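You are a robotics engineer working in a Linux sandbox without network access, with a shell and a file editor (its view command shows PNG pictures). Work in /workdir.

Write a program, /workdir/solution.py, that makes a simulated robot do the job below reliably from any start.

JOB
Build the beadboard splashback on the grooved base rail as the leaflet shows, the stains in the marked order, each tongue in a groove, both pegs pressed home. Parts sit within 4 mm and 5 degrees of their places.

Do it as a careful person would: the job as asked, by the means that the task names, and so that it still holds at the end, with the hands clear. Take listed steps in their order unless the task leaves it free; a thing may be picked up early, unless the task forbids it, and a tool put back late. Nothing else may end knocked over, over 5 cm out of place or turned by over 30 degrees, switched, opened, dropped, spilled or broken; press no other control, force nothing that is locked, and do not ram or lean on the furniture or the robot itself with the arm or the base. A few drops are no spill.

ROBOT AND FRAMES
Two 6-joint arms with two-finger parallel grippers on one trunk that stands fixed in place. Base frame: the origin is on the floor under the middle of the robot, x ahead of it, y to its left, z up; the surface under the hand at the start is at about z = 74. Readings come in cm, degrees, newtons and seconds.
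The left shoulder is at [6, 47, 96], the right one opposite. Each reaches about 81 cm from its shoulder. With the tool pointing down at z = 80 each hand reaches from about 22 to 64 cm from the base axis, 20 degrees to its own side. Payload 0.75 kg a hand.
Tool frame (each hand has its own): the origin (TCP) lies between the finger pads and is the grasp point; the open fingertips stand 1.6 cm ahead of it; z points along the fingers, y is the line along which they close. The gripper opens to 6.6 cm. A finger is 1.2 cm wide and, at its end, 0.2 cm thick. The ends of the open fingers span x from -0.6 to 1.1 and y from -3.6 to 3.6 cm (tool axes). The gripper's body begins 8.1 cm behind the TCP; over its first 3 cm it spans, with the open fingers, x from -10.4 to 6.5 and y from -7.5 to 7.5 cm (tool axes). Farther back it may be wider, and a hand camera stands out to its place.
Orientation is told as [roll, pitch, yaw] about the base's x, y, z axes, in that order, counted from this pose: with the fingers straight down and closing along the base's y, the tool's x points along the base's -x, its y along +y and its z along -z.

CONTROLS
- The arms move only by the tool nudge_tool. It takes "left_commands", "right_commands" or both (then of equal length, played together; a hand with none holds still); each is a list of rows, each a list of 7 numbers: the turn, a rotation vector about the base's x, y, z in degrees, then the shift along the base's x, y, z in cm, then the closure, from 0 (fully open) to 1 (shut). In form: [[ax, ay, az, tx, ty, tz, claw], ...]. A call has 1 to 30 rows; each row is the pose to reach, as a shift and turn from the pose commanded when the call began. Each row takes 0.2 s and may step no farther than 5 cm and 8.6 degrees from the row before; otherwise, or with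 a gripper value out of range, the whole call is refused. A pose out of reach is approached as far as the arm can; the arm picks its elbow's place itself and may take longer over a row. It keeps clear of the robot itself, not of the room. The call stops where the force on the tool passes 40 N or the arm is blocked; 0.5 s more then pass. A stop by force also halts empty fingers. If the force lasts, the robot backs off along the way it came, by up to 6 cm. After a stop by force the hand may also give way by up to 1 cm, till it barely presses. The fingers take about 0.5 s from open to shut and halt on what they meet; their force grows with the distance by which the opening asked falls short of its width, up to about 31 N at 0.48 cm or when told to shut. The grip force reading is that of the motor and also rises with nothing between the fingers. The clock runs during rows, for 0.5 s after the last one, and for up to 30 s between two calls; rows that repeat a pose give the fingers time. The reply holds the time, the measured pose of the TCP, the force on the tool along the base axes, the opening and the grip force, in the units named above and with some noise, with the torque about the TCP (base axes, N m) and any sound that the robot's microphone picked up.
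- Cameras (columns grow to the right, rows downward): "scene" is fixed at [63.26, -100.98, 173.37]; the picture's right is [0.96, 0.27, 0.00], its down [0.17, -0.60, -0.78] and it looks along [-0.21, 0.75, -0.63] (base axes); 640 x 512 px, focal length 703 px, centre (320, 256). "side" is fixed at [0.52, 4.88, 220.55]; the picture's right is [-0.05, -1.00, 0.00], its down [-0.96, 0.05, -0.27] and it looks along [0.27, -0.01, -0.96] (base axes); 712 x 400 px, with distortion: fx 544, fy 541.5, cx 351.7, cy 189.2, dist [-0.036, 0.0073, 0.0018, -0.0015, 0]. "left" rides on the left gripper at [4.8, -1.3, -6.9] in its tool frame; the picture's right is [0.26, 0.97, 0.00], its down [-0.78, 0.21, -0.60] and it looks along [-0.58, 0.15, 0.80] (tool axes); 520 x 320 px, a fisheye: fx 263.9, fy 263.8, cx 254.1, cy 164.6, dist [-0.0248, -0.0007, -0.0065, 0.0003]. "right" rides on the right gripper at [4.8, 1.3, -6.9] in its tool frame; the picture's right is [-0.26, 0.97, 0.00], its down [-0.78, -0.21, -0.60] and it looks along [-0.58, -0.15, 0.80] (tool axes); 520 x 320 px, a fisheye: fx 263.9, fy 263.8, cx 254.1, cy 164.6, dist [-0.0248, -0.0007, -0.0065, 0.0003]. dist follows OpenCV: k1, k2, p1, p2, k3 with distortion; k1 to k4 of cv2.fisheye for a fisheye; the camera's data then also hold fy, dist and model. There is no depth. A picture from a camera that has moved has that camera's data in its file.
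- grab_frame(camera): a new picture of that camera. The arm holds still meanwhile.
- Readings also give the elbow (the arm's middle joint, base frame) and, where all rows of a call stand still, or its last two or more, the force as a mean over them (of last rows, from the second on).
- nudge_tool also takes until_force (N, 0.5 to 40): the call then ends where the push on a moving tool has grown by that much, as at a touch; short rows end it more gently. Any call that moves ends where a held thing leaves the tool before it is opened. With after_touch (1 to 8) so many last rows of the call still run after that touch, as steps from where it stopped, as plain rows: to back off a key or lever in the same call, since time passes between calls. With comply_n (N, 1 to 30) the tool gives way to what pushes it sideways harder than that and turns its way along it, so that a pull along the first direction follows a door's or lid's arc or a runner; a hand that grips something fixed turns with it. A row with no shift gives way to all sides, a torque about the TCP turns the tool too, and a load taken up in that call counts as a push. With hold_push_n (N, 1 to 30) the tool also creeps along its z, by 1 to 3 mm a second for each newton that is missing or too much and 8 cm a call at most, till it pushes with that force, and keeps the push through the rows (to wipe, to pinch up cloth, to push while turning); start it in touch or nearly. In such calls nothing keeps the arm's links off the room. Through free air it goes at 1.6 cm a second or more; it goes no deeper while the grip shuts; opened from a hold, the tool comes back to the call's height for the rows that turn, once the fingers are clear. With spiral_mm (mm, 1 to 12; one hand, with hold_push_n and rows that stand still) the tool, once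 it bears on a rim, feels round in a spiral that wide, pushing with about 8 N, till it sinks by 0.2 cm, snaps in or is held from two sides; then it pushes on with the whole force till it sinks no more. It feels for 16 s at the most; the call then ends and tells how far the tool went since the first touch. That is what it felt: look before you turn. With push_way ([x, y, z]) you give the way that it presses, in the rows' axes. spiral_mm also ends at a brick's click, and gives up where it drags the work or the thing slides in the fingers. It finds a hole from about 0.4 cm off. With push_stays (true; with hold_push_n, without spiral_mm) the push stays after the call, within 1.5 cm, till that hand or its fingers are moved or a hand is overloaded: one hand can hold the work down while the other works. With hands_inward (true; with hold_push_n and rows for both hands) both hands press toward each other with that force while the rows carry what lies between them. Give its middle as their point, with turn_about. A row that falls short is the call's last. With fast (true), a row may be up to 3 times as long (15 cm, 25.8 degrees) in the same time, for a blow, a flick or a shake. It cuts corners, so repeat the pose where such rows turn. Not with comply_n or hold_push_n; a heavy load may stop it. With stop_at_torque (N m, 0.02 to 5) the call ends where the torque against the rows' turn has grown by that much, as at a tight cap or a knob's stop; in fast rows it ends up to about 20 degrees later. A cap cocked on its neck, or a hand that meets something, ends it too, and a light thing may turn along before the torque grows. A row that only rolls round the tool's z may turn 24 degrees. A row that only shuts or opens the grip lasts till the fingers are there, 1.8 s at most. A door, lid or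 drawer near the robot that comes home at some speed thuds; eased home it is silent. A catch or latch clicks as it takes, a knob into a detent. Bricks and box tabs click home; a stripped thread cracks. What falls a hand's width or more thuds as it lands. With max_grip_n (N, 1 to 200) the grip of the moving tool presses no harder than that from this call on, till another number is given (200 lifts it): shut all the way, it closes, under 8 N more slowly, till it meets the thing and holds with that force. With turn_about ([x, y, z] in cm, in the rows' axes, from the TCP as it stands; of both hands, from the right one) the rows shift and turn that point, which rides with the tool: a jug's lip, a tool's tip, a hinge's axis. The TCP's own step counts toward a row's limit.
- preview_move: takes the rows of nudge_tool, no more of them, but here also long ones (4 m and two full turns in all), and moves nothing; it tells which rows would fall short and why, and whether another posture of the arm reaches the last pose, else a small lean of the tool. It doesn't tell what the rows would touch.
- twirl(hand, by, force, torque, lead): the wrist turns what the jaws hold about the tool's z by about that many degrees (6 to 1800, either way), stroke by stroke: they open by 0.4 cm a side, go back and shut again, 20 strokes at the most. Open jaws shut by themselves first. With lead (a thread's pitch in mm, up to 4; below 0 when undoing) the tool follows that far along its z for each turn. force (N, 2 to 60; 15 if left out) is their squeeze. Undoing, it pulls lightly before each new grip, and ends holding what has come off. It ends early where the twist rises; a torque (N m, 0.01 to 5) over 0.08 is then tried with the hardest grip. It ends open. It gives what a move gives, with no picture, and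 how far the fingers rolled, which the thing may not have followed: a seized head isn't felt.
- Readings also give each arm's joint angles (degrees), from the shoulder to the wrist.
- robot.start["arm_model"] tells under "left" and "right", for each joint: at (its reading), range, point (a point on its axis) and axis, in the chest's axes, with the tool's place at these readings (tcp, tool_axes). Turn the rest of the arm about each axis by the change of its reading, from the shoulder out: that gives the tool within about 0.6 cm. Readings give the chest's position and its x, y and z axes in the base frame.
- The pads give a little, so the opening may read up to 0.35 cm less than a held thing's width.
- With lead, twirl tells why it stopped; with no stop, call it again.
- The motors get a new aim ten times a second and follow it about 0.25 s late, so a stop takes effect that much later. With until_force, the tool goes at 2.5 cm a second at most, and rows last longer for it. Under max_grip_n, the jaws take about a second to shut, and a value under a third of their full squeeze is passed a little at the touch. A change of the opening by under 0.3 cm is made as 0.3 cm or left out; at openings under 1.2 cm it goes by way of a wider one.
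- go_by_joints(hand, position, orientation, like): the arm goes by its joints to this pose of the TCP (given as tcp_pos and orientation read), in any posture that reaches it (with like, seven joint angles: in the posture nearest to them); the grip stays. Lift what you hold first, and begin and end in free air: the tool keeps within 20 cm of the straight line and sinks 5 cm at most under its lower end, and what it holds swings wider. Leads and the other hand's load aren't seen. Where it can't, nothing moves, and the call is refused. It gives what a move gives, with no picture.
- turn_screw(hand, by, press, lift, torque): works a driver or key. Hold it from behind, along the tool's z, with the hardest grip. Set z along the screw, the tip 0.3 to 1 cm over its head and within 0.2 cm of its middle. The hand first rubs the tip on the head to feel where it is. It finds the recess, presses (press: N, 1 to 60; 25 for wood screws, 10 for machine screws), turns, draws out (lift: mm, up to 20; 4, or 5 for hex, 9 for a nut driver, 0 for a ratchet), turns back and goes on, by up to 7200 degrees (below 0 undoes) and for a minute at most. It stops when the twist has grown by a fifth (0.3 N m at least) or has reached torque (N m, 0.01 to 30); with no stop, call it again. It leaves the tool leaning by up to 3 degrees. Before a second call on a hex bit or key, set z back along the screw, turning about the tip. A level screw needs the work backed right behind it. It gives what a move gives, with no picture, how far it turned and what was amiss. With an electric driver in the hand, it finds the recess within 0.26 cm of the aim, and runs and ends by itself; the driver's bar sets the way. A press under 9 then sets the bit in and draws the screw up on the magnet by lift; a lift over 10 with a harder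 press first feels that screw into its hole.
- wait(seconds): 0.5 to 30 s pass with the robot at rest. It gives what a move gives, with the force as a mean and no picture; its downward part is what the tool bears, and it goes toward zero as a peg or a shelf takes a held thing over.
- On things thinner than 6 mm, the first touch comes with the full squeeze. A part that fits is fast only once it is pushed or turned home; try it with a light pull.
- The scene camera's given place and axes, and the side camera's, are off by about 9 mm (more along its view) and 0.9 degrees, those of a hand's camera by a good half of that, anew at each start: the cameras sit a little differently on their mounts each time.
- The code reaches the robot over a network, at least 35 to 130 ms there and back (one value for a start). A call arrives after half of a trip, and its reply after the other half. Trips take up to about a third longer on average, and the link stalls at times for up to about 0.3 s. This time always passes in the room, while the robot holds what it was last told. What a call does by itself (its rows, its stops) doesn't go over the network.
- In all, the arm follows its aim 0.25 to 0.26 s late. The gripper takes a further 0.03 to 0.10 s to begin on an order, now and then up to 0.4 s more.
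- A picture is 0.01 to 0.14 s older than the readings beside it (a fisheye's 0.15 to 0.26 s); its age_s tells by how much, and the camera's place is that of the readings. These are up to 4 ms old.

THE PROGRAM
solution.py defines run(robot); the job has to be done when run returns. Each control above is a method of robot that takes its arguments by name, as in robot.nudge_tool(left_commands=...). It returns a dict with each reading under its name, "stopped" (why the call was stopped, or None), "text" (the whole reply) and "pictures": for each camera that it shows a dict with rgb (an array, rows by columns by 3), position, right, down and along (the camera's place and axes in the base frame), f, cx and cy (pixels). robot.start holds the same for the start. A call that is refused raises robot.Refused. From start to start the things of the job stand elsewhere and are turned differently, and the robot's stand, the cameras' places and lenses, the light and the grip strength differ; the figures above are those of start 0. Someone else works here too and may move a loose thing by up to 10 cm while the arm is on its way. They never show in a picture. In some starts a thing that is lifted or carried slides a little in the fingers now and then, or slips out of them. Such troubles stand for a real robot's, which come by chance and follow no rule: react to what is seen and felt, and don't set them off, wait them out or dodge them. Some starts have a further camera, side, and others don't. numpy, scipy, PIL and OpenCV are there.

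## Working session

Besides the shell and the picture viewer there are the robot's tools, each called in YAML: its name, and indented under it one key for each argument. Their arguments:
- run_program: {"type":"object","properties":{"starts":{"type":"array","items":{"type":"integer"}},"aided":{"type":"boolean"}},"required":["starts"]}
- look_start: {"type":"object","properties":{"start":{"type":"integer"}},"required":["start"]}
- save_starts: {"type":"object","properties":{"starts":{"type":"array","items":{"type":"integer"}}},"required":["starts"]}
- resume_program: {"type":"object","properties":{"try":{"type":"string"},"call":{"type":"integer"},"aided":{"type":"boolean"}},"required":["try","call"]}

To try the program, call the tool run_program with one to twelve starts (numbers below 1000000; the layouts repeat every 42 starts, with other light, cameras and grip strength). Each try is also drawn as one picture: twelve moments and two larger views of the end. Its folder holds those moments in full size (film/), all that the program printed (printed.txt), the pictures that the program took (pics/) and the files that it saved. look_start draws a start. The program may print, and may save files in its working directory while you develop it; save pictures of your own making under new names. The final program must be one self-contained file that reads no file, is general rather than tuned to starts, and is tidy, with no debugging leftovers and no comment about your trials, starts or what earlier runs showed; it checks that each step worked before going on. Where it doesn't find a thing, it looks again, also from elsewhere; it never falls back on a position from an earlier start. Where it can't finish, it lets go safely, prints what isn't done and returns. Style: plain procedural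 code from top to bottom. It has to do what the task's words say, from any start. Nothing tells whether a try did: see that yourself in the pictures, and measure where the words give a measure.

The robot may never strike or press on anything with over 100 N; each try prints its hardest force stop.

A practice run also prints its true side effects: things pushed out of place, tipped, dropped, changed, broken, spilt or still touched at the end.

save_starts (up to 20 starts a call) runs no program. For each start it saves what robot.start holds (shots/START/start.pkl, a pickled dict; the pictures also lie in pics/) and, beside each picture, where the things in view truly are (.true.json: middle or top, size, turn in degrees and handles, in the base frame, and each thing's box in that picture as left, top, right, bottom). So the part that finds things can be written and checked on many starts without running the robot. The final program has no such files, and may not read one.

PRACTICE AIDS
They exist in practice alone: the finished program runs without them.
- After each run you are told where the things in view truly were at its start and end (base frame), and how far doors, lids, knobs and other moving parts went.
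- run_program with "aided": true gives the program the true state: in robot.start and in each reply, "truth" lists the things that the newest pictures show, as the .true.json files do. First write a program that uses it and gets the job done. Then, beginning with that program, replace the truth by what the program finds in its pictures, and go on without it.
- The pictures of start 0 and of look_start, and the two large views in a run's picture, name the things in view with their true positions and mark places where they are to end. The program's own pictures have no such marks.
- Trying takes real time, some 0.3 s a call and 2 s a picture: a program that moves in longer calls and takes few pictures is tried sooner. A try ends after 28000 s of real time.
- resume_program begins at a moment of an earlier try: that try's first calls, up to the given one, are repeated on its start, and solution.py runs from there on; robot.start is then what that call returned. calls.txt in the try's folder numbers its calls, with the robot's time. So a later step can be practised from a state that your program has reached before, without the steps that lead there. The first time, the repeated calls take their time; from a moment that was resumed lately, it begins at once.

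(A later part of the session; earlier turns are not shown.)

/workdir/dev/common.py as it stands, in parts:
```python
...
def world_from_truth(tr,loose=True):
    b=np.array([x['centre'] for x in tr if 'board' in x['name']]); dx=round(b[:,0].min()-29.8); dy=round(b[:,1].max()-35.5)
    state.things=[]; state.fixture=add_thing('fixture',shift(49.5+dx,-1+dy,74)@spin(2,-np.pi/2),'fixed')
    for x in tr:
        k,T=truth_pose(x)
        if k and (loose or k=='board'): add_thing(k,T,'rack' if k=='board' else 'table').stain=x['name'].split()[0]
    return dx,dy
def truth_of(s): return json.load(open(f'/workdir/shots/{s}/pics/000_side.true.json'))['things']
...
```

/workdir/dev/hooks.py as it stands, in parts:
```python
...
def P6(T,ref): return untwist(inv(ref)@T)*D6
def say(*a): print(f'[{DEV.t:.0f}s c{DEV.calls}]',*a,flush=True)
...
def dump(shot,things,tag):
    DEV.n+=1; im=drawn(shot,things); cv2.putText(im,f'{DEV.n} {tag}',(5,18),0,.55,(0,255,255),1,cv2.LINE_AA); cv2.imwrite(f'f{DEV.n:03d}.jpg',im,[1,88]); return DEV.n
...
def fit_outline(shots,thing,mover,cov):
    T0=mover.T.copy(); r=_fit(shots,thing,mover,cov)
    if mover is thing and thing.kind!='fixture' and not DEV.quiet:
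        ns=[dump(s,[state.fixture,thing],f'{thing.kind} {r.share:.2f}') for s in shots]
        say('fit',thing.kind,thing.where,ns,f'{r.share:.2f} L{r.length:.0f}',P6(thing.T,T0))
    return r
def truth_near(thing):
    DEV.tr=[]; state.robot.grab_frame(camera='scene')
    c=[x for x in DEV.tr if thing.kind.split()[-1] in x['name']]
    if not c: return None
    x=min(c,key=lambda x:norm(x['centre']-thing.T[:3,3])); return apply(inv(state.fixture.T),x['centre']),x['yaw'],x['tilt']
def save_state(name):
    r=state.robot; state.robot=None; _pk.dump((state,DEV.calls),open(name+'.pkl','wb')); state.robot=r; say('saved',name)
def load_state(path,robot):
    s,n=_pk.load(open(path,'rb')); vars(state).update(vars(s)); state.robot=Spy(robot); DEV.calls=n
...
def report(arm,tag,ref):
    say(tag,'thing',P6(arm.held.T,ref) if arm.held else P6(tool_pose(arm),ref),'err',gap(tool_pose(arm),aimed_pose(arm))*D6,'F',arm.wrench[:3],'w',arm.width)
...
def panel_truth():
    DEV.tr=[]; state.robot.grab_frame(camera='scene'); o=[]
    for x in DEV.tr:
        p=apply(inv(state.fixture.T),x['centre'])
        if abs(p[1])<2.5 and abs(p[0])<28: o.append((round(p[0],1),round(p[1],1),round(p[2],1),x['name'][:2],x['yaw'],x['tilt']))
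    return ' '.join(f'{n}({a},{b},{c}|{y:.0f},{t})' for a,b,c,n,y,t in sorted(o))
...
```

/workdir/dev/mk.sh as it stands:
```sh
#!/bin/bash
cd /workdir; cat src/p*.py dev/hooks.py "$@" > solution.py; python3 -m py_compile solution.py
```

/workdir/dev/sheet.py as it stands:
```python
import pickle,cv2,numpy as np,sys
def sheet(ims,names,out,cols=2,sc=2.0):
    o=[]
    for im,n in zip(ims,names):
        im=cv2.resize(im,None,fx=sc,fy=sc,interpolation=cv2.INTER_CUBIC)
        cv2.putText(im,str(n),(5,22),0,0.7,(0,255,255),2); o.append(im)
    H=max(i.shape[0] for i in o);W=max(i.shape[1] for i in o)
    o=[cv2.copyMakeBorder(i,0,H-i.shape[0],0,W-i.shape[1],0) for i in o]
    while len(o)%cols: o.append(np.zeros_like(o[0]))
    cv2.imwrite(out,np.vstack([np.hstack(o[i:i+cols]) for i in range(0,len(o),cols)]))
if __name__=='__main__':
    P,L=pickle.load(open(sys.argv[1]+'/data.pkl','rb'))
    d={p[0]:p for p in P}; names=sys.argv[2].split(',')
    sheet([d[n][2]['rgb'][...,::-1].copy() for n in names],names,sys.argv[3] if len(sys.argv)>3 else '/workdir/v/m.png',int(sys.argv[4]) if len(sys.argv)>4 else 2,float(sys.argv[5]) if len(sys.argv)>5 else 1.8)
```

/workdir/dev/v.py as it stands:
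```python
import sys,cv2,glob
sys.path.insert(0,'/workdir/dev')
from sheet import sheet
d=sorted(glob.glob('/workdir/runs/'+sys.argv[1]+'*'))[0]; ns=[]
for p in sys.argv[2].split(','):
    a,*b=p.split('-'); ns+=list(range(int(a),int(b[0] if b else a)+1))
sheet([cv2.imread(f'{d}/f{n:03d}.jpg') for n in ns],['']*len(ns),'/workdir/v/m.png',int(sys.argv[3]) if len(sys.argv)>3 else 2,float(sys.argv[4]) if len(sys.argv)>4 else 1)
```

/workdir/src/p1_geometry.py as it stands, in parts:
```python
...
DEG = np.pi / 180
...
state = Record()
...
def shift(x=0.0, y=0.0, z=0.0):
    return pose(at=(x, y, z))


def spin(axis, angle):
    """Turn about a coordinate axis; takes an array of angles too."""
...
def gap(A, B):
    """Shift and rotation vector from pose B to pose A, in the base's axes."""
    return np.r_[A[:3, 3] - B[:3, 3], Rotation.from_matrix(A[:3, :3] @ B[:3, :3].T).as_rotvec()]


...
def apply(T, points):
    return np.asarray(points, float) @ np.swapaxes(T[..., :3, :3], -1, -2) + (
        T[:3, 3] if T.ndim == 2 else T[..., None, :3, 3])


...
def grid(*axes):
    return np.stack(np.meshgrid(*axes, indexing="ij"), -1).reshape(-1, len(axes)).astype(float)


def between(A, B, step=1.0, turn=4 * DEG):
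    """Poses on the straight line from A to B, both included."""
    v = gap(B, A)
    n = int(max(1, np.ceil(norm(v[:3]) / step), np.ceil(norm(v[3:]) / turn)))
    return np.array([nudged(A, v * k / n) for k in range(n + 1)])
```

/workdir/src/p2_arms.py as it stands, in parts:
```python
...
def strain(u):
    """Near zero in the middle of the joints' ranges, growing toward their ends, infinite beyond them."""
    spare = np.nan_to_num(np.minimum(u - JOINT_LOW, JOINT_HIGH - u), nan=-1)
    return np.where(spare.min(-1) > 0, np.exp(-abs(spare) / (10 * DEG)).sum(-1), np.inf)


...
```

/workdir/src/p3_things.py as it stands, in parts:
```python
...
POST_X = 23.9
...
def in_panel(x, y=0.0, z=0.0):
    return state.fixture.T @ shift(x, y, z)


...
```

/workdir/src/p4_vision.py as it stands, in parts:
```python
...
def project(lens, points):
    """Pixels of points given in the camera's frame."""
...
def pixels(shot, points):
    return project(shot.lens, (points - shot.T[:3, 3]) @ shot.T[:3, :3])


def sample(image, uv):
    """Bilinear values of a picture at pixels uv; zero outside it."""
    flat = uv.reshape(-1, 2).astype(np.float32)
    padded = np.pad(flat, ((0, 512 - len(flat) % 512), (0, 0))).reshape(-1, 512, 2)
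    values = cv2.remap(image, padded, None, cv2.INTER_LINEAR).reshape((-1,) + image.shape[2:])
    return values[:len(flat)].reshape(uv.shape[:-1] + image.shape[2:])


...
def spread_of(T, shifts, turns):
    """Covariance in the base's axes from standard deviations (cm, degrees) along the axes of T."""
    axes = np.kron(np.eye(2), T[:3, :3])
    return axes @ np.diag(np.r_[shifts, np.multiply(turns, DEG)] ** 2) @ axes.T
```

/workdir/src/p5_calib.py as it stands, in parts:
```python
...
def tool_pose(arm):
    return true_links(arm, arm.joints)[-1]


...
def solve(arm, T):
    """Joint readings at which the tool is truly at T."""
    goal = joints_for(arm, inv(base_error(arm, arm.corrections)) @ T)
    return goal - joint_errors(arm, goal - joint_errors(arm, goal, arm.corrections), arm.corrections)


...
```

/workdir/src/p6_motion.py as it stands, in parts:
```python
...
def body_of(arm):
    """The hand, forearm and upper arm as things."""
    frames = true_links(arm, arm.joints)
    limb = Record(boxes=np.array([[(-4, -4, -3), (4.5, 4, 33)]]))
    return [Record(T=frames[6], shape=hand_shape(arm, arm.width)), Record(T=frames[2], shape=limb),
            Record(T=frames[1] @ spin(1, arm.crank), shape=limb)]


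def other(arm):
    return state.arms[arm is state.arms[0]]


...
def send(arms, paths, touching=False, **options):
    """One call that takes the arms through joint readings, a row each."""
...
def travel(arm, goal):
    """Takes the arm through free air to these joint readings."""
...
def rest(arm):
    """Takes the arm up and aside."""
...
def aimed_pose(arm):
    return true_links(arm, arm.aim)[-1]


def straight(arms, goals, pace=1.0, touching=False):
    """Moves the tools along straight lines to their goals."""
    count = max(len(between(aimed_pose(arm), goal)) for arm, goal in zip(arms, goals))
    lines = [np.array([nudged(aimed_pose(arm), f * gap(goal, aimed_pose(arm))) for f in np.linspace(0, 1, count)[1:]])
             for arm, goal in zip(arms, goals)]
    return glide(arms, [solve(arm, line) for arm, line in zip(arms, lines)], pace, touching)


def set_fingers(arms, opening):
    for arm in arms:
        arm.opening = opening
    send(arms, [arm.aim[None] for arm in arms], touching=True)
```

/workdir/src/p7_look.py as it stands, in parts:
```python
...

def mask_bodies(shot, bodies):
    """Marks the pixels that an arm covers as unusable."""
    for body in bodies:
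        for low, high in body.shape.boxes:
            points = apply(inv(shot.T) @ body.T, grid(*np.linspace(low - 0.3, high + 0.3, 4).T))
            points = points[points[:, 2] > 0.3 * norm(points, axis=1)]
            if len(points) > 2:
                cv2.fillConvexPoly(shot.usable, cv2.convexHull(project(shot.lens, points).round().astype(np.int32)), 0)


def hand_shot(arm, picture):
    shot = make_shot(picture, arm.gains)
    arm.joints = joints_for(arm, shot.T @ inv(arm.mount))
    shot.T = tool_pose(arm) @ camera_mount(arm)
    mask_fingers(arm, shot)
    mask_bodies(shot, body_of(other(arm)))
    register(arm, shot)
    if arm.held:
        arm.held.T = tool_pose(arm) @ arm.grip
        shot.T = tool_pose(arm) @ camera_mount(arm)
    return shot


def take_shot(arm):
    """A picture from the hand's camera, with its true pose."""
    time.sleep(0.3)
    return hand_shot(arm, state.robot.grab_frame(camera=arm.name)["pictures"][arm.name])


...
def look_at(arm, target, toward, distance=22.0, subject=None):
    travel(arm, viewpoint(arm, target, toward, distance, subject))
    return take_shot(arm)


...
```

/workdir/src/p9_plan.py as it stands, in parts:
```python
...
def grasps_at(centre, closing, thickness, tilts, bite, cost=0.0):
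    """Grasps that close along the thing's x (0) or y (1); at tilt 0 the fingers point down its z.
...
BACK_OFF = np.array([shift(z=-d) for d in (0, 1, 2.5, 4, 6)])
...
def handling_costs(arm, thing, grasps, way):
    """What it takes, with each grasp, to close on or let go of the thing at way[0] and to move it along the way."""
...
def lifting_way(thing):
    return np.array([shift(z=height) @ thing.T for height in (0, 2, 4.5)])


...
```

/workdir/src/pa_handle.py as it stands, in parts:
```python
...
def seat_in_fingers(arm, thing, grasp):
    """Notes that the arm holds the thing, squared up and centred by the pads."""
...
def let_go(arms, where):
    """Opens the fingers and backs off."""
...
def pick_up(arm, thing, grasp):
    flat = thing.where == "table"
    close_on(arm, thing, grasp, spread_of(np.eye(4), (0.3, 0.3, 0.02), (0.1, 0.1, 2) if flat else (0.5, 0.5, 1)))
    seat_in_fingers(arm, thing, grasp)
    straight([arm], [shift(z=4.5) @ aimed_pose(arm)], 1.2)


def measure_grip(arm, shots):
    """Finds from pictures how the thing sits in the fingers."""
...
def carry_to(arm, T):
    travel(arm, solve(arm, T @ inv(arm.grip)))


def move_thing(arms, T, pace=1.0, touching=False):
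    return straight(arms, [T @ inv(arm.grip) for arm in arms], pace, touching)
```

resume_program:
  try: "runs/013_start0"
  call: 370

```text
start 0: the program ran to its end; ended at 789 s after 20 calls; force stops 0; side effects: bead cap is still touched; picture: runs/015_start0/film.png
truly, at the start (base frame, cm): bare pine board middle [46.6, 33.1, 82.5], turned -90.0 degrees; honey pine board middle [29.8, -35.5, 82.5], turned -90.0 degrees; bare pine board middle [52.2, -35.5, 82.5], turned -90.0 degrees; honey pine board middle [29.8, 35.5, 82.5], turned -90.0 degrees; walnut pine board middle [41.0, 35.5, 82.5], turned -90.0 degrees; walnut pine board middle [46.6, -37.9, 82.5], turned -90.0 degrees; honey pine board middle [35.4, -37.9, 82.5], turned -90.0 degrees; bare pine board middle [35.4, 33.1, 82.5], turned -90.0 degrees; honey pine board middle [52.2, 35.5, 82.5], turned -90.0 degrees; bare pine board middle [41.0, -35.5, 82.5], turned -90.0 degrees; tongued post middle [29.9, 18.7, 75.3], turned 170.0 degrees; grooved post middle [29.2, -17.0, 75.3], turned -4.0 degrees; cap rail middle [37.5, -1.0, 75.1], turned -90.0 degrees; locking peg middle [45.2, 6.7, 74.8], turned -68.0 degrees; locking peg middle [43.6, -13.2, 74.8], turned 171.0 degrees; leaflet middle [74.0, -3.1, 87.3], turned -110.0 degrees
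truly, at the end (base frame, cm): bare pine board middle [49.5, 9.9, 84.6], turned -90.0 degrees; honey pine board middle [49.5, -7.7, 84.6], turned -90.0 degrees; bare pine board middle [49.5, -20.9, 84.6], turned -90.0 degrees; honey pine board middle [49.5, 14.3, 84.6], turned -90.0 degrees; walnut pine board middle [49.5, 1.1, 84.6], turned -90.0 degrees; walnut pine board middle [49.5, -3.3, 84.6], turned -90.0 degrees; honey pine board middle [49.5, -16.5, 84.6], turned -90.0 degrees; bare pine board middle [49.5, 18.7, 84.6], turned -90.0 degrees; honey pine board middle [49.5, 5.5, 84.6], turned -90.0 degrees; bare pine board middle [49.5, -12.1, 84.6], turned -90.0 degrees; tongued post middle [49.5, 22.7, 83.8], turned -90.0 degrees; grooved post middle [49.5, -24.9, 83.8], turned -90.0 degrees; cap rail middle [40.1, 12.1, 114.0], turned 1.0 degrees; locking peg middle [45.2, 6.7, 74.8], turned -68.0 degrees; locking peg middle [43.6, -13.2, 74.8], turned 171.0 degrees
[738s c372] fit cap table [1] 0.93 L111 [-0.04 -0.03  0.    0.   -0.02 -0.03]
[747s c376] 0.011753937942181223 [ 40.  12. 114. -70.   0.   0.]
[752s c377] the right camera finds no place to look from
[758s c379] fit cap hand [2] 0.82 L60 [ 0.23  0.11  0.18  0.63 -0.47 -0.12]
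[758s c379] the right camera finds no place to look from
[770s c382] fit cap hand [3] 0.87 L55 [ 0.13  0.    0.07  0.08 -0.52  0.24]
[777s c384] fit cap hand [4] 0.93 L44 [-0.12  0.08  0.14 -0.11  0.35  0.24]
[781s c386] fit cap hand [5] 0.97 L34 [-0.01  0.01  0.05  0.07  0.2  -0.05]
[781s c386] the right camera finds no place to look from
[785s c388] fit cap hand [6] 0.91 L34 [-0.    0.05  0.09 -0.27 -0.54  0.31]
[789s c390] fit cap hand [7] 0.94 L69 [-0.06  0.1   0.31 -0.2  -0.02  0.17]
```

```bash
cd /workdir; python3 dev/v.py 015 2-7
```

```text
(no output)
```

View /workdir/v/m.png

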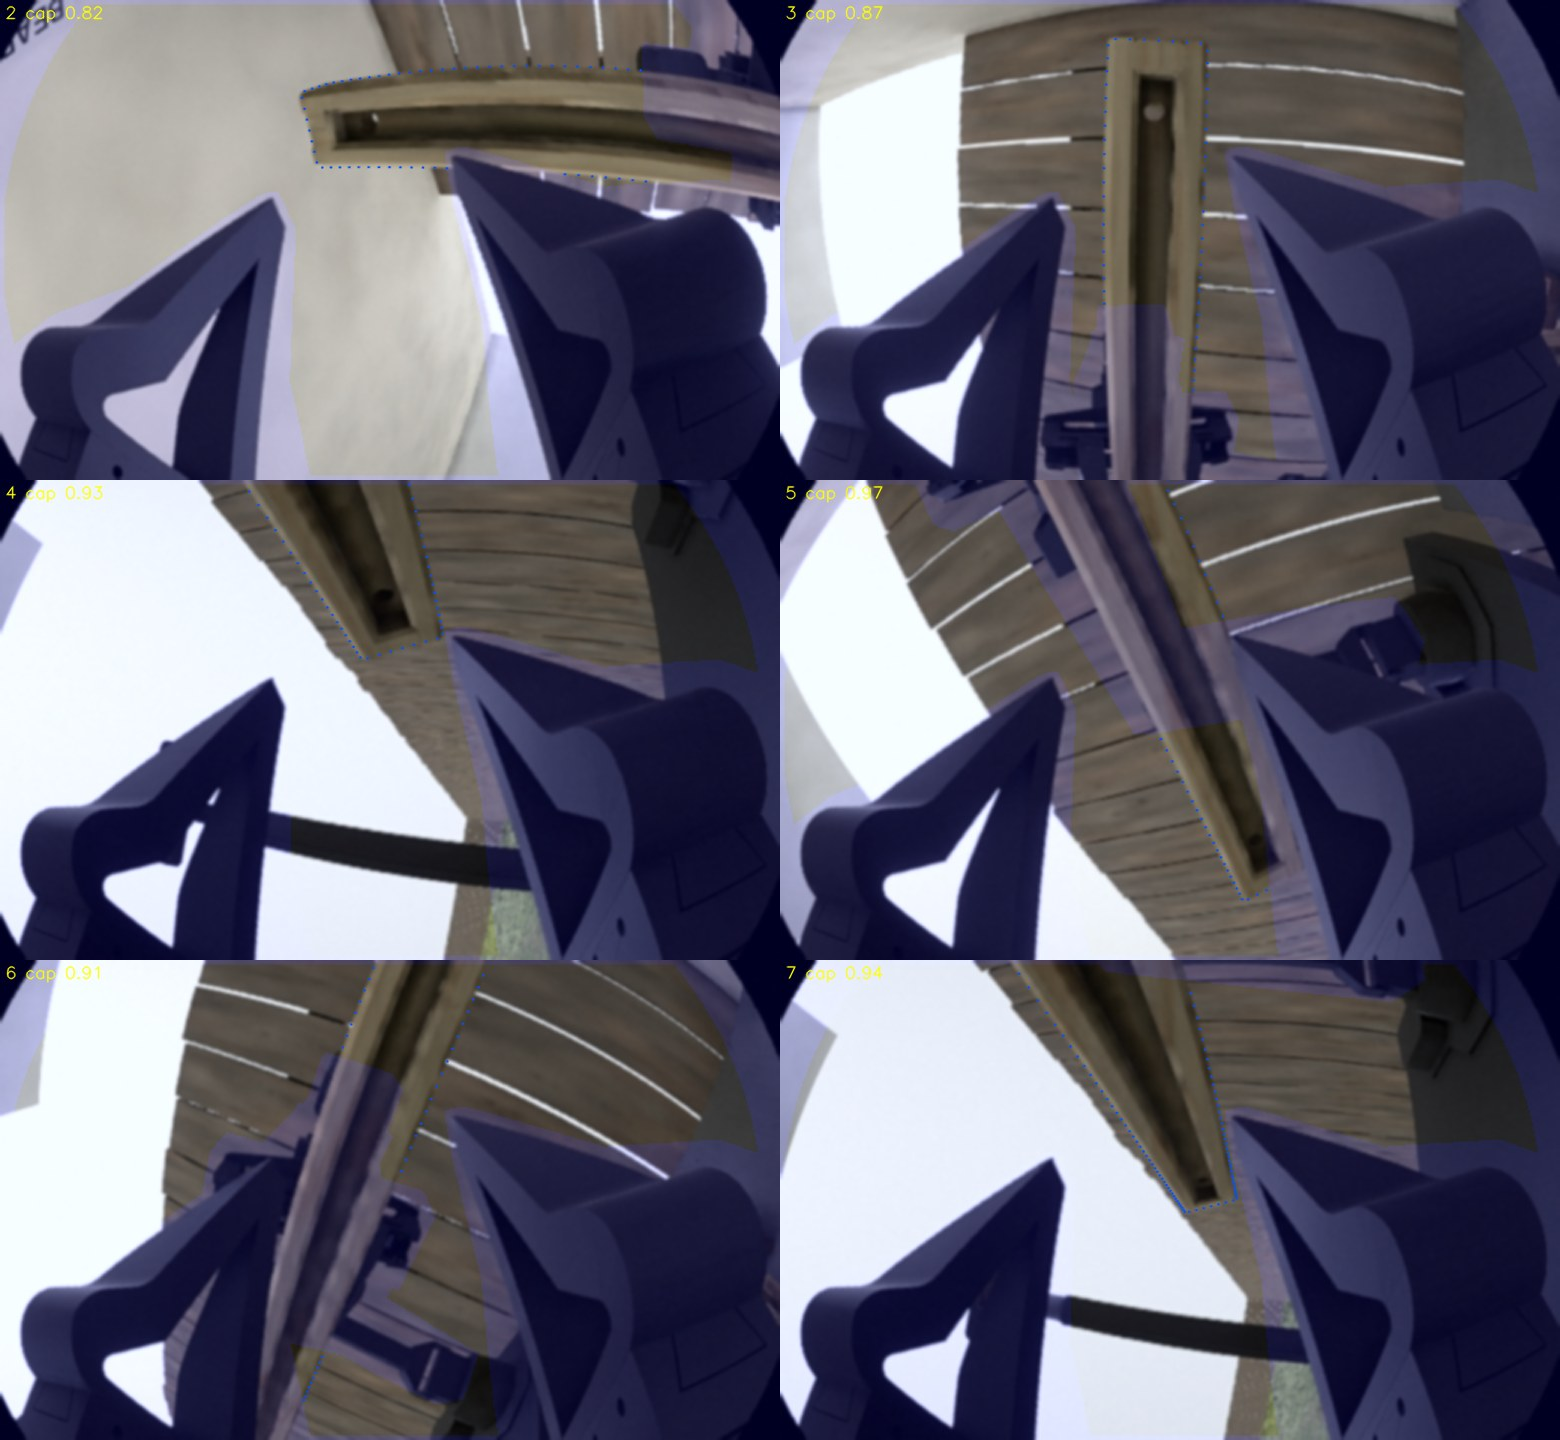

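```bash
cd /workdir; cat > dev/exp9.py <<'EOF'
def cap_on():
    L,R=arms=state.arms
    cap=[t for t in state.things if t.kind=='cap'][0]
    goal=in_panel(0,0,18.7)
    if cap.T[:3,0]@goal[:3,0]<0: cap.T=cap.T@spin(2,np.pi)
    top=shift(z=3.5)@goal; up=cap.T.copy(); up[2,3]=top[2,3]
    way=np.r_[between(cap.T,up,5),between(up,top,5),[goal]]
    gs=[]
    for a in arms:
        G=sum([grasps_at((-a.side*x,0,0),1,3.6,np.arange(-45,46,15),.7,.03*abs(x-18)) for x in (9,13,17,21)],[])
        c=handling_costs(a,cap,G,way)+handling_costs(a,cap,G,goal[None]); gs.append(G[c.argmin()]); say(c.min(),P6(gs[-1].G,np.eye(4)))
    S=[]
    for a,g in zip(arms,gs):
        a.opening=g.opening; travel(a,solve(a,cap.T@g.G@BACK_OFF[-1])); S.append(take_shot(a))
    fit_outline(S,cap,cap,spread_of(np.eye(4),(.3,.3,.02),(.1,.1,1)))
    straight(arms,[cap.T@g.G for g in gs],1.2); set_fingers(arms,0); T=cap.T
    for a,g in zip(arms,gs): cap.T=T; seat_in_fingers(a,cap,g); say(a.width,P6(cap.T,T))
    move_thing(arms,up,2); move_thing(arms,top,2)
    S=[take_shot(a) for a in arms]
    def rep(tag): say(tag,*[f'{P6(tool_pose(a)@a.grip,goal)} e{gap(tool_pose(a),aimed_pose(a))[:3]} F{a.wrench[:3]}' for a in arms],[x for x in panel_truth().split() if x[:2] in('ca','to','gr')])
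    rep('top')
    fit_outline(S,cap,cap,spread_of(cap.T,(.3,.15,.3),(1,.5,.3)))
    for a in arms: a.grip=inv(tool_pose(a))@cap.T
    for h in (1.5,.4,-.4):
        move_thing(arms,shift(z=h)@goal,.4,h<1); rep(h)
    move_thing(arms,goal,.4,True)
    let_go(arms,'panel'); cap.T=goal; say(panel_truth())
    for a in arms: rest(a)
def peg_to_hole(arm):
    peg=min([t for t in state.things if t.kind=='peg' and t.where=='table'],key=lambda t:-arm.side*t.T[1,3])
    sh=[look_at(arm,peg.T[:3,3],tw,14,peg) for tw in ((-.3,0,1),(-1,.5*arm.side,.8))]
    fit_outline(sh,peg,peg,spread_of(peg.T,(.3,.05,.3),(4,6,.01)))
    G=[g for t in np.r_[-100:-20:10] for g in grasps_at((0,0,1.3),0,1.6,[t,-t],.55-.6*abs(np.cos(t*DEG)))]
    c=handling_costs(arm,peg,G,lifting_way(peg)); say(c)
    hole=in_panel(-arm.side*POST_X,0,19.8-.7)
    best=(np.inf,)
    for phi in np.arange(24)*15*DEG:
        H=hole@spin(2,phi); c2=c+handling_costs(arm,peg,G,np.array([shift(z=h)@H for h in (1.2,4)]))
        if c2.min()<best[0]: best=(c2.min(),G[c2.argmin()],H)
    _,g,H=best; say(best[0],P6(g.G,np.eye(4)),P6(H,hole))
    pick_up(arm,peg,g); say('w',arm.width)
    carry_to(arm,shift(z=3.6)@H)
    own=take_shot(arm)
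    obs=look_at(other(arm),shift(z=1)[:3,3]+hole[:3,3],state.fixture.T[:3,:3]@[arm.side,-.3,.35],14,peg)
    measure_grip(arm,[own,obs]); report(arm,'hover',H); say(truth_near(peg))
    return peg,H
def run(robot):
    load_state('/workdir/runs/013_start0/p.pkl',robot)
    cap_on(); save_state('c')
    for arm in state.arms:
        peg,H=peg_to_hole(arm); state.H=H; save_state('h'+arm.name)
        move_thing([arm],shift(z=2.9)@H,.3); report(arm,'near',H); say(truth_near(peg))
        r=send([arm],[np.repeat(arm.aim[None],3,0)],hold_push_n=10,spiral_mm=4,push_way=[0,0,-1]); say(r['text']); report(arm,'spiral',H); say(truth_near(peg))
        dump(take_shot(other(arm)),[peg],'in')
        let_go([arm],'panel'); say(truth_near(peg)); dump(take_shot(other(arm)),[peg],'in'); rest(other(arm)); rest(arm)
    save_state('e')
EOF
dev/mk.sh dev/exp9.py
```

```text
(no output)
```

resume_program:
  try: "runs/013_start0"
  call: 370
  aided: true

```text
start 0: the program crashed; ended at 733 s after 0 calls; force stops 0; side effects: none; picture: runs/016_start0/film.png
truly, at the start (base frame, cm): bare pine board middle [46.6, 33.1, 82.5], turned -90.0 degrees; honey pine board middle [29.8, -35.5, 82.5], turned -90.0 degrees; bare pine board middle [52.2, -35.5, 82.5], turned -90.0 degrees; honey pine board middle [29.8, 35.5, 82.5], turned -90.0 degrees; walnut pine board middle [41.0, 35.5, 82.5], turned -90.0 degrees; walnut pine board middle [46.6, -37.9, 82.5], turned -90.0 degrees; honey pine board middle [35.4, -37.9, 82.5], turned -90.0 degrees; bare pine board middle [35.4, 33.1, 82.5], turned -90.0 degrees; honey pine board middle [52.2, 35.5, 82.5], turned -90.0 degrees; bare pine board middle [41.0, -35.5, 82.5], turned -90.0 degrees; tongued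 post middle [29.9, 18.7, 75.3], turned 170.0 degrees; grooved post middle [29.2, -17.0, 75.3], turned -4.0 degrees; cap rail middle [37.5, -1.0, 75.1], turned -90.0 degrees; locking peg middle [45.2, 6.7, 74.8], turned -68.0 degrees; locking peg middle [43.6, -13.2, 74.8], turned 171.0 degrees; leaflet middle [74.0, -3.1, 87.3], turned -110.0 degrees
truly, at the end (base frame, cm): bare pine board middle [49.5, 9.9, 84.6], turned -90.0 degrees; honey pine board middle [49.5, -7.7, 84.6], turned -90.0 degrees; bare pine board middle [49.5, -20.9, 84.6], turned -90.0 degrees; honey pine board middle [49.5, 14.3, 84.6], turned -90.0 degrees; walnut pine board middle [49.5, 1.1, 84.6], turned -90.0 degrees; walnut pine board middle [49.5, -3.3, 84.6], turned -90.0 degrees; honey pine board middle [49.5, -16.5, 84.6], turned -90.0 degrees; bare pine board middle [49.5, 18.7, 84.6], turned -90.0 degrees; honey pine board middle [49.5, 5.5, 84.6], turned -90.0 degrees; bare pine board middle [49.5, -12.1, 84.6], turned -90.0 degrees; tongued post middle [49.5, 22.7, 83.8], turned -90.0 degrees; grooved post middle [49.5, -24.9, 83.8], turned -90.0 degrees; cap rail middle [37.5, -1.0, 75.1], turned -90.0 degrees; locking peg middle [45.2, 6.7, 74.8], turned -68.0 degrees; locking peg middle [43.6, -13.2, 74.8], turned 171.0 degrees; leaflet middle [74.0, -3.1, 87.3], turned -110.0 degrees
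Traceback (most recent call last):
  File "solution.py", line 1292, in run
    cap_on(); save_state('c')
    ~~~~~~^^
  File "solution.py", line 1254, in cap_on
    c=handling_costs(a,cap,G,way)+handling_costs(a,cap,G,goal[None]); gs.append(G[c.argmin()]); say(c.min(),P6(gs[-1].G,np.eye(4)))
                                  ~~~~~~~~~~~~~~^^^^^^^^^^^^^^^^^^^^
  File "solution.py", line 991, in handling_costs
    costs[good] = np.maximum(costs[good], stroke_costs(arm, way[None] @ G[good, None],
                                          ~~~~~~~~~~~~^^^^^^^^^^^^^^^^^^^^^^^^^^^^^^^^
  File "solution.py", line 977, in stroke_costs
    costs = strain(u).max(1) + np.where(np.nan_to_num(abs(np.diff(u, axis=1))).max((1, 2)) < 50 * DEG, 0, np.inf)
                                        ~~~~~~~~~~~~~~~~~~~~~~~~~~~~~~~~~~~~~~~~~~^^^^^^^^
ValueError: zero-size array to reduction operation maximum which has no identity
```

```bash
cd /workdir; python3 - <<'EOF'
p='src/p9_plan.py'; s=open(p).read()
s=s.replace("""    costs = strain(u).max(1) + np.where(np.nan_to_num(abs(np.diff(u, axis=1))).max((1, 2)) < 50 * DEG, 0, np.inf)
""","""    costs = np.where((abs(np.diff(u, axis=1)) < 50 * DEG).all((1, 2)), strain(u).max(1), np.inf)
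""")
open(p,'w').write(s)
EOF
dev/mk.sh dev/exp9.py
```

```text
(no output)
```

resume_program:
  try: "runs/013_start0"
  call: 370
  aided: true

```text
start 0: the program crashed; ended at 800 s after 32 calls; force stops 0; side effects: bead peg l is still touched; picture: runs/017_start0/film.png
truly, at the start (base frame, cm): bare pine board middle [46.6, 33.1, 82.5], turned -90.0 degrees; honey pine board middle [29.8, -35.5, 82.5], turned -90.0 degrees; bare pine board middle [52.2, -35.5, 82.5], turned -90.0 degrees; honey pine board middle [29.8, 35.5, 82.5], turned -90.0 degrees; walnut pine board middle [41.0, 35.5, 82.5], turned -90.0 degrees; walnut pine board middle [46.6, -37.9, 82.5], turned -90.0 degrees; honey pine board middle [35.4, -37.9, 82.5], turned -90.0 degrees; bare pine board middle [35.4, 33.1, 82.5], turned -90.0 degrees; honey pine board middle [52.2, 35.5, 82.5], turned -90.0 degrees; bare pine board middle [41.0, -35.5, 82.5], turned -90.0 degrees; tongued post middle [29.9, 18.7, 75.3], turned 170.0 degrees; grooved post middle [29.2, -17.0, 75.3], turned -4.0 degrees; cap rail middle [37.5, -1.0, 75.1], turned -90.0 degrees; locking peg middle [45.2, 6.7, 74.8], turned -68.0 degrees; locking peg middle [43.6, -13.2, 74.8], turned 171.0 degrees; leaflet middle [74.0, -3.1, 87.3], turned -110.0 degrees
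truly, at the end (base frame, cm): bare pine board middle [49.5, 9.9, 84.6], turned -90.0 degrees; honey pine board middle [49.5, -7.7, 84.6], turned -90.0 degrees; bare pine board middle [49.5, -20.9, 84.6], turned -90.0 degrees; honey pine board middle [49.5, 14.3, 84.6], turned -90.0 degrees; walnut pine board middle [49.5, 1.1, 84.6], turned -90.0 degrees; walnut pine board middle [49.5, -3.3, 84.6], turned -90.0 degrees; honey pine board middle [49.5, -16.5, 84.6], turned -90.0 degrees; bare pine board middle [49.5, 18.7, 84.6], turned -90.0 degrees; honey pine board middle [49.5, 5.5, 84.6], turned -90.0 degrees; bare pine board middle [49.5, -12.1, 84.6], turned -90.0 degrees; tongued post middle [49.5, 22.7, 83.8], turned -90.0 degrees; grooved post middle [49.5, -24.9, 83.8], turned -90.0 degrees; cap rail middle [49.5, -1.0, 92.7], turned -90.0 degrees; locking peg middle [45.1, 6.7, 75.0], turned 156.0 degrees; locking peg middle [43.6, -13.2, 74.8], turned 171.0 degrees; leaflet middle [74.0, -3.1, 87.3], turned -110.0 degrees
.90 L80 [-0.04  0.2  -0.05  0.51 -0.06 -0.62]
[758s c383] 1.5 [-0.09 -0.04  1.49  0.11  0.12 -0.09] e[-0.01  0.09  0.03] F[ 2.6 -1.1  3.4] [-0.1   0.18  1.42  0.05  0.04 -0.18] e[ 0.12  0.1  -0.1 ] F[0.5 0.9 1.2] ['to(-23.7,0.0,9.8|-90,0)', 'ca(-0.1,0.0,20.1|-90,0)', 'gr(23.9,0.0,9.8|-90,0)']
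[760s c385] 0.4 [ 0.05 -0.16  0.4  -0.07  0.01 -0.23] e[-0.09 -0.05  0.  ] F[ 0.1 -0.7  3.5] [ 0.03  0.06  0.25 -0.25  0.05 -0.24] e[-0.   -0.03 -0.17] F[5.1 3.8 1.3] ['to(-23.7,0.0,9.8|-90,0)', 'ca(0.0,-0.1,19.0|-90,1)', 'gr(23.9,-0.1,9.8|-90,1)']
[761s c387] -0.4 [ 0.06  0.01 -0.01  0.32 -0.09 -0.09] e[ 0.03 -0.06  0.37] F[ 2.  -1.   7.2] [ 0.04  0.21  0.11  0.26  0.32 -0.16] e[ 0.16 -0.05  0.41] F[ 8.5  5.9 10.2] ['to(-23.7,0.1,9.8|-90,0)', 'ca(0.0,0.0,18.7|-90,0)', 'gr(23.9,0.0,9.7|-90,0)']
[765s c391] to(-23.7,0.0,9.8|-90,0) ba(-19.7,0.0,10.6|-90,0) ho(-15.3,0.0,10.6|-90,0) ba(-10.9,0.0,10.6|-90,0) ho(-6.5,0.0,10.6|-90,0) wa(-2.1,0.0,10.6|-90,0) ca(0.0,0.0,18.7|-90,0) wa(2.3,0.0,10.6|-90,0) ho(6.7,0.0,10.6|-90,0) ba(11.1,0.0,10.6|-90,0) ho(15.5,0.0,10.6|-90,0) ba(19.9,0.0,10.6|-90,0) gr(23.9,0.0,9.8|-90,0)
[774s c393] saved c
[787s c398] fit peg table [5, 6] 0.23 L96 [-0.03 -0.   -0.19 -2.23  4.05  0.09]
[787s c398] [ inf  inf  inf  inf  inf  inf  inf  inf  inf  inf  inf  inf  inf  inf  inf 0.86  inf  inf  inf 0.89  inf  inf 0.98  inf  inf  inf 1.11  inf  inf  inf  inf  inf]
[787s c398] 0.9933560675077977 [  0.     1.13   1.87  83.74  83.74 -58.63] [   0.    0.    0.   -0.   -0. -150.]
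[796s c400] fit peg table [7] 0.29 L46 [ 0.   -0.    0.11  0.   -0.09 -0.  ]
Traceback (most recent call last):
  File "solution.py", line 1294, in run
    peg,H=peg_to_hole(arm); state.H=H; save_state('h'+arm.name)
          ~~~~~~~~~~~^^^^^
  File "solution.py", line 1284, in peg_to_hole
    pick_up(arm,peg,g); say('w',arm.width)
    ~~~~~~~^^^^^^^^^^^
  File "solution.py", line 1094, in pick_up
    close_on(arm, thing, grasp, spread_of(np.eye(4), (0.3, 0.3, 0.02), (0.1, 0.1, 2) if flat else (0.5, 0.5, 1)))
    ~~~~~~~~^^^^^^^^^^^^^^^^^^^^^^^^^^^^^^^^^^^^^^^^^^^^^^^^^^^^^^^^^^^^^^^^^^^^^^^^^^^^^^^^^^^^^^^^^^^^^^^^^^^^^
  File "solution.py", line 1079, in close_on
    raise Setback(f"the fingers missed the {thing.kind}")
<run_path>.Setback: the fingers missed the peg
```

```bash
cd /workdir; head -c 1500 runs/017_start0/printed.txt; python3 dev/v.py 017 3-7
```

```text
[733s c370] 0.7959383331136624 [-17.15  -0.     0.9  180.     0.     0.  ]
[733s c370] 0.7371174630024613 [ 16.85  -0.     0.9  180.     0.     0.  ]
[744s c374] fit cap table [1, 2] 0.95 L184 [ 0.04 -0.04 -0.01 -0.01 -0.04 -0.07]
[748s c376] 3.56 [-0.    0.16 -0.   -0.1  -0.    0.21]
[748s c376] 3.56 [ 0.   -0.15  0.   -0.18  0.    0.2 ]
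[754s c381] top [-0.1   0.1   3.34 -0.19  0.09 -0.01] e[ 0.11  0.1  -0.14] F[-12.5   9.2  -4.6] [-0.1  -0.28  3.4  -0.12 -0.11  0.34] e[-0.2   0.1  -0.07] F[-12.7  -7.4  -4.1] ['to(-23.7,0.0,9.8|-90,0)', 'ca(0.0,-0.1,22.1|-90,0)', 'gr(23.9,0.0,9.8|-90,0)']
[754s c381] fit cap hand [3, 4] 0.90 L80 [-0.04  0.2  -0.05  0.51 -0.06 -0.62]
[758s c383] 1.5 [-0.09 -0.04  1.49  0.11  0.12 -0.09] e[-0.01  0.09  0.03] F[ 2.6 -1.1  3.4] [-0.1   0.18  1.42  0.05  0.04 -0.18] e[ 0.12  0.1  -0.1 ] F[0.5 0.9 1.2] ['to(-23.7,0.0,9.8|-90,0)', 'ca(-0.1,0.0,20.1|-90,0)', 'gr(23.9,0.0,9.8|-90,0)']
[760s c385] 0.4 [ 0.05 -0.16  0.4  -0.07  0.01 -0.23] e[-0.09 -0.05  0.  ] F[ 0.1 -0.7  3.5] [ 0.03  0.06  0.25 -0.25  0.05 -0.24] e[-0.   -0.03 -0.17] F[5.1 3.8 1.3] ['to(-23.7,0.0,9.8|-90,0)', 'ca(0.0,-0.1,19.0|-90,1)', 'gr(23.9,-0.1,9.8|-90,1)']
[761s c387] -0.4 [ 0.06  0.01 -0.01  0.32 -0.09 -0.09] e[ 0.03 -0.06  0.37] F[ 2.  -1.   7.2] [ 0.04  0.21  0.11  0.26  0.32 -0.16] e[ 0.16 -0.05  0.41] F[ 8.5  5.9 10.2] ['to(-23.7,0.1,9.8|-90,0)', 'ca(0.0,0.0,18.7|-90,0)', 'gr(23.9,0.0,9.7|-90,0)']
[765s c391] to(-23.7,0.0,9.8|-90,0) ba(-19.7,0.0,10.6|-90,0) ho(-15.3,0.0,1
```

View /workdir/v/m.png

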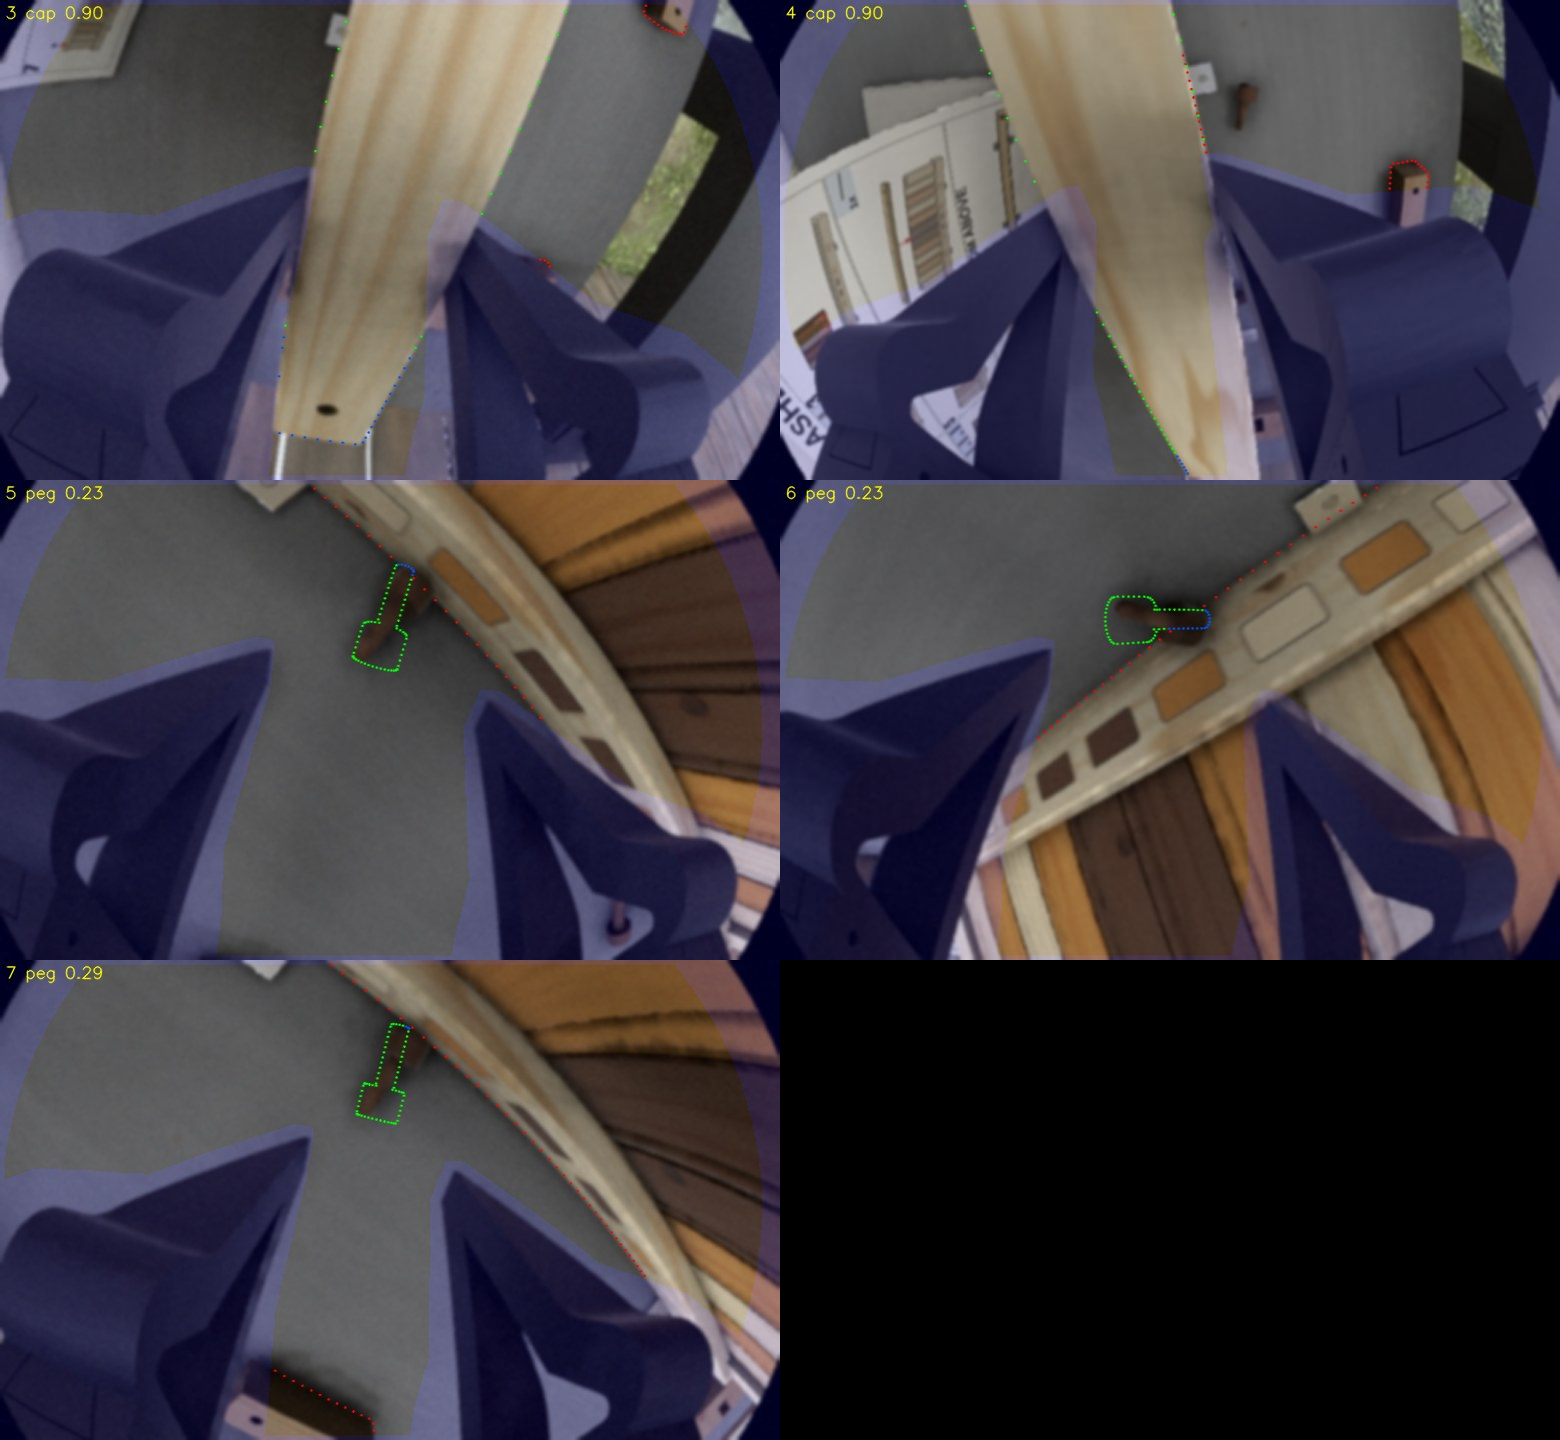

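```bash
cd /workdir; python3 - <<'EOF'
p='src/p7_look.py'; s=open(p).read()
a=s.index('def mask_bodies'); b=s.index('def hand_shot')
s=s[:a]+'''def cover(shot, things, margin):
    """Which pixels these things cover, grown by margin."""
    mask = np.zeros_like(shot.usable)
    for thing in things:
        for low, high in thing.shape.boxes + [[-margin], [margin]]:
            long = np.argmax(high - low)
            cuts = np.linspace(low[long], high[long], 2 + int((high - low)[long] / 5))
            for a, b in zip(cuts, cuts[1:]):
                low[long], high[long] = a, b
                points = apply(inv(shot.T) @ thing.T, grid(*np.linspace(low, high, 3).T))
                points = points[points[:, 2] > 0.3 * norm(points, axis=1)]
                if len(points) > 2:
                    cv2.fillConvexPoly(mask, cv2.convexHull(project(shot.lens, points).round().astype(np.int32)), 1)
    return mask > 0


'''+s[b:]
s=s.replace("    mask_bodies(shot, body_of(other(arm)))\n","    shot.usable[cover(shot, body_of(other(arm)), 0.3)] = 0\n")
open(p,'w').write(s)
EOF
cat > dev/t15.py <<'EOF'
exec(open('/workdir/dev/common.py').read())
shots=pickle.load(open('runs/010_start0/shots.pkl','rb')); world_from_truth(truth_of(0),False)
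xs,ys=np.arange(-55,55,.2),np.arange(-34,40,.2); out=[]
for h in (0,1.0):
    P=apply(state.fixture.T,grid(xs,ys,[h])); R=[];W=[];V=[]
    for s in shots:
        uv=pixels(s,P); ok=(sample((s.usable*~cover(s,state.things,.15)).astype(np.uint8),uv)>0)&((P-s.T[:3,3])@s.T[:3,2]>1)
        R.append(sample(s.rgb,uv)); W.append(sample(s.wood,uv)); V.append(ok)
    R,W,V=map(np.array,(R,W,V))
    w=V/ (np.array([norm(P-s.T[:3,3],axis=1) for s in shots])**4); rgb=(R*w[...,None]).sum(0)/(w.sum(0)[:,None]+1e-20)
    hull=np.where(V,W,1).min(0); im=np.where(V.any(0)[:,None],hull[:,None]*[255,255,255],[120,0,0])
    f=lambda a:a.reshape(len(xs),len(ys),3).transpose(1,0,2)[::-1].clip(0,255).astype(np.uint8)
    out+=[f(rgb[:,::-1]*1.3).copy(),f(im).copy()]
sheet(out,['']*4,'v/m.png',2,1.5)
EOF
python3 dev/t15.py
```

```text
(no output)
```

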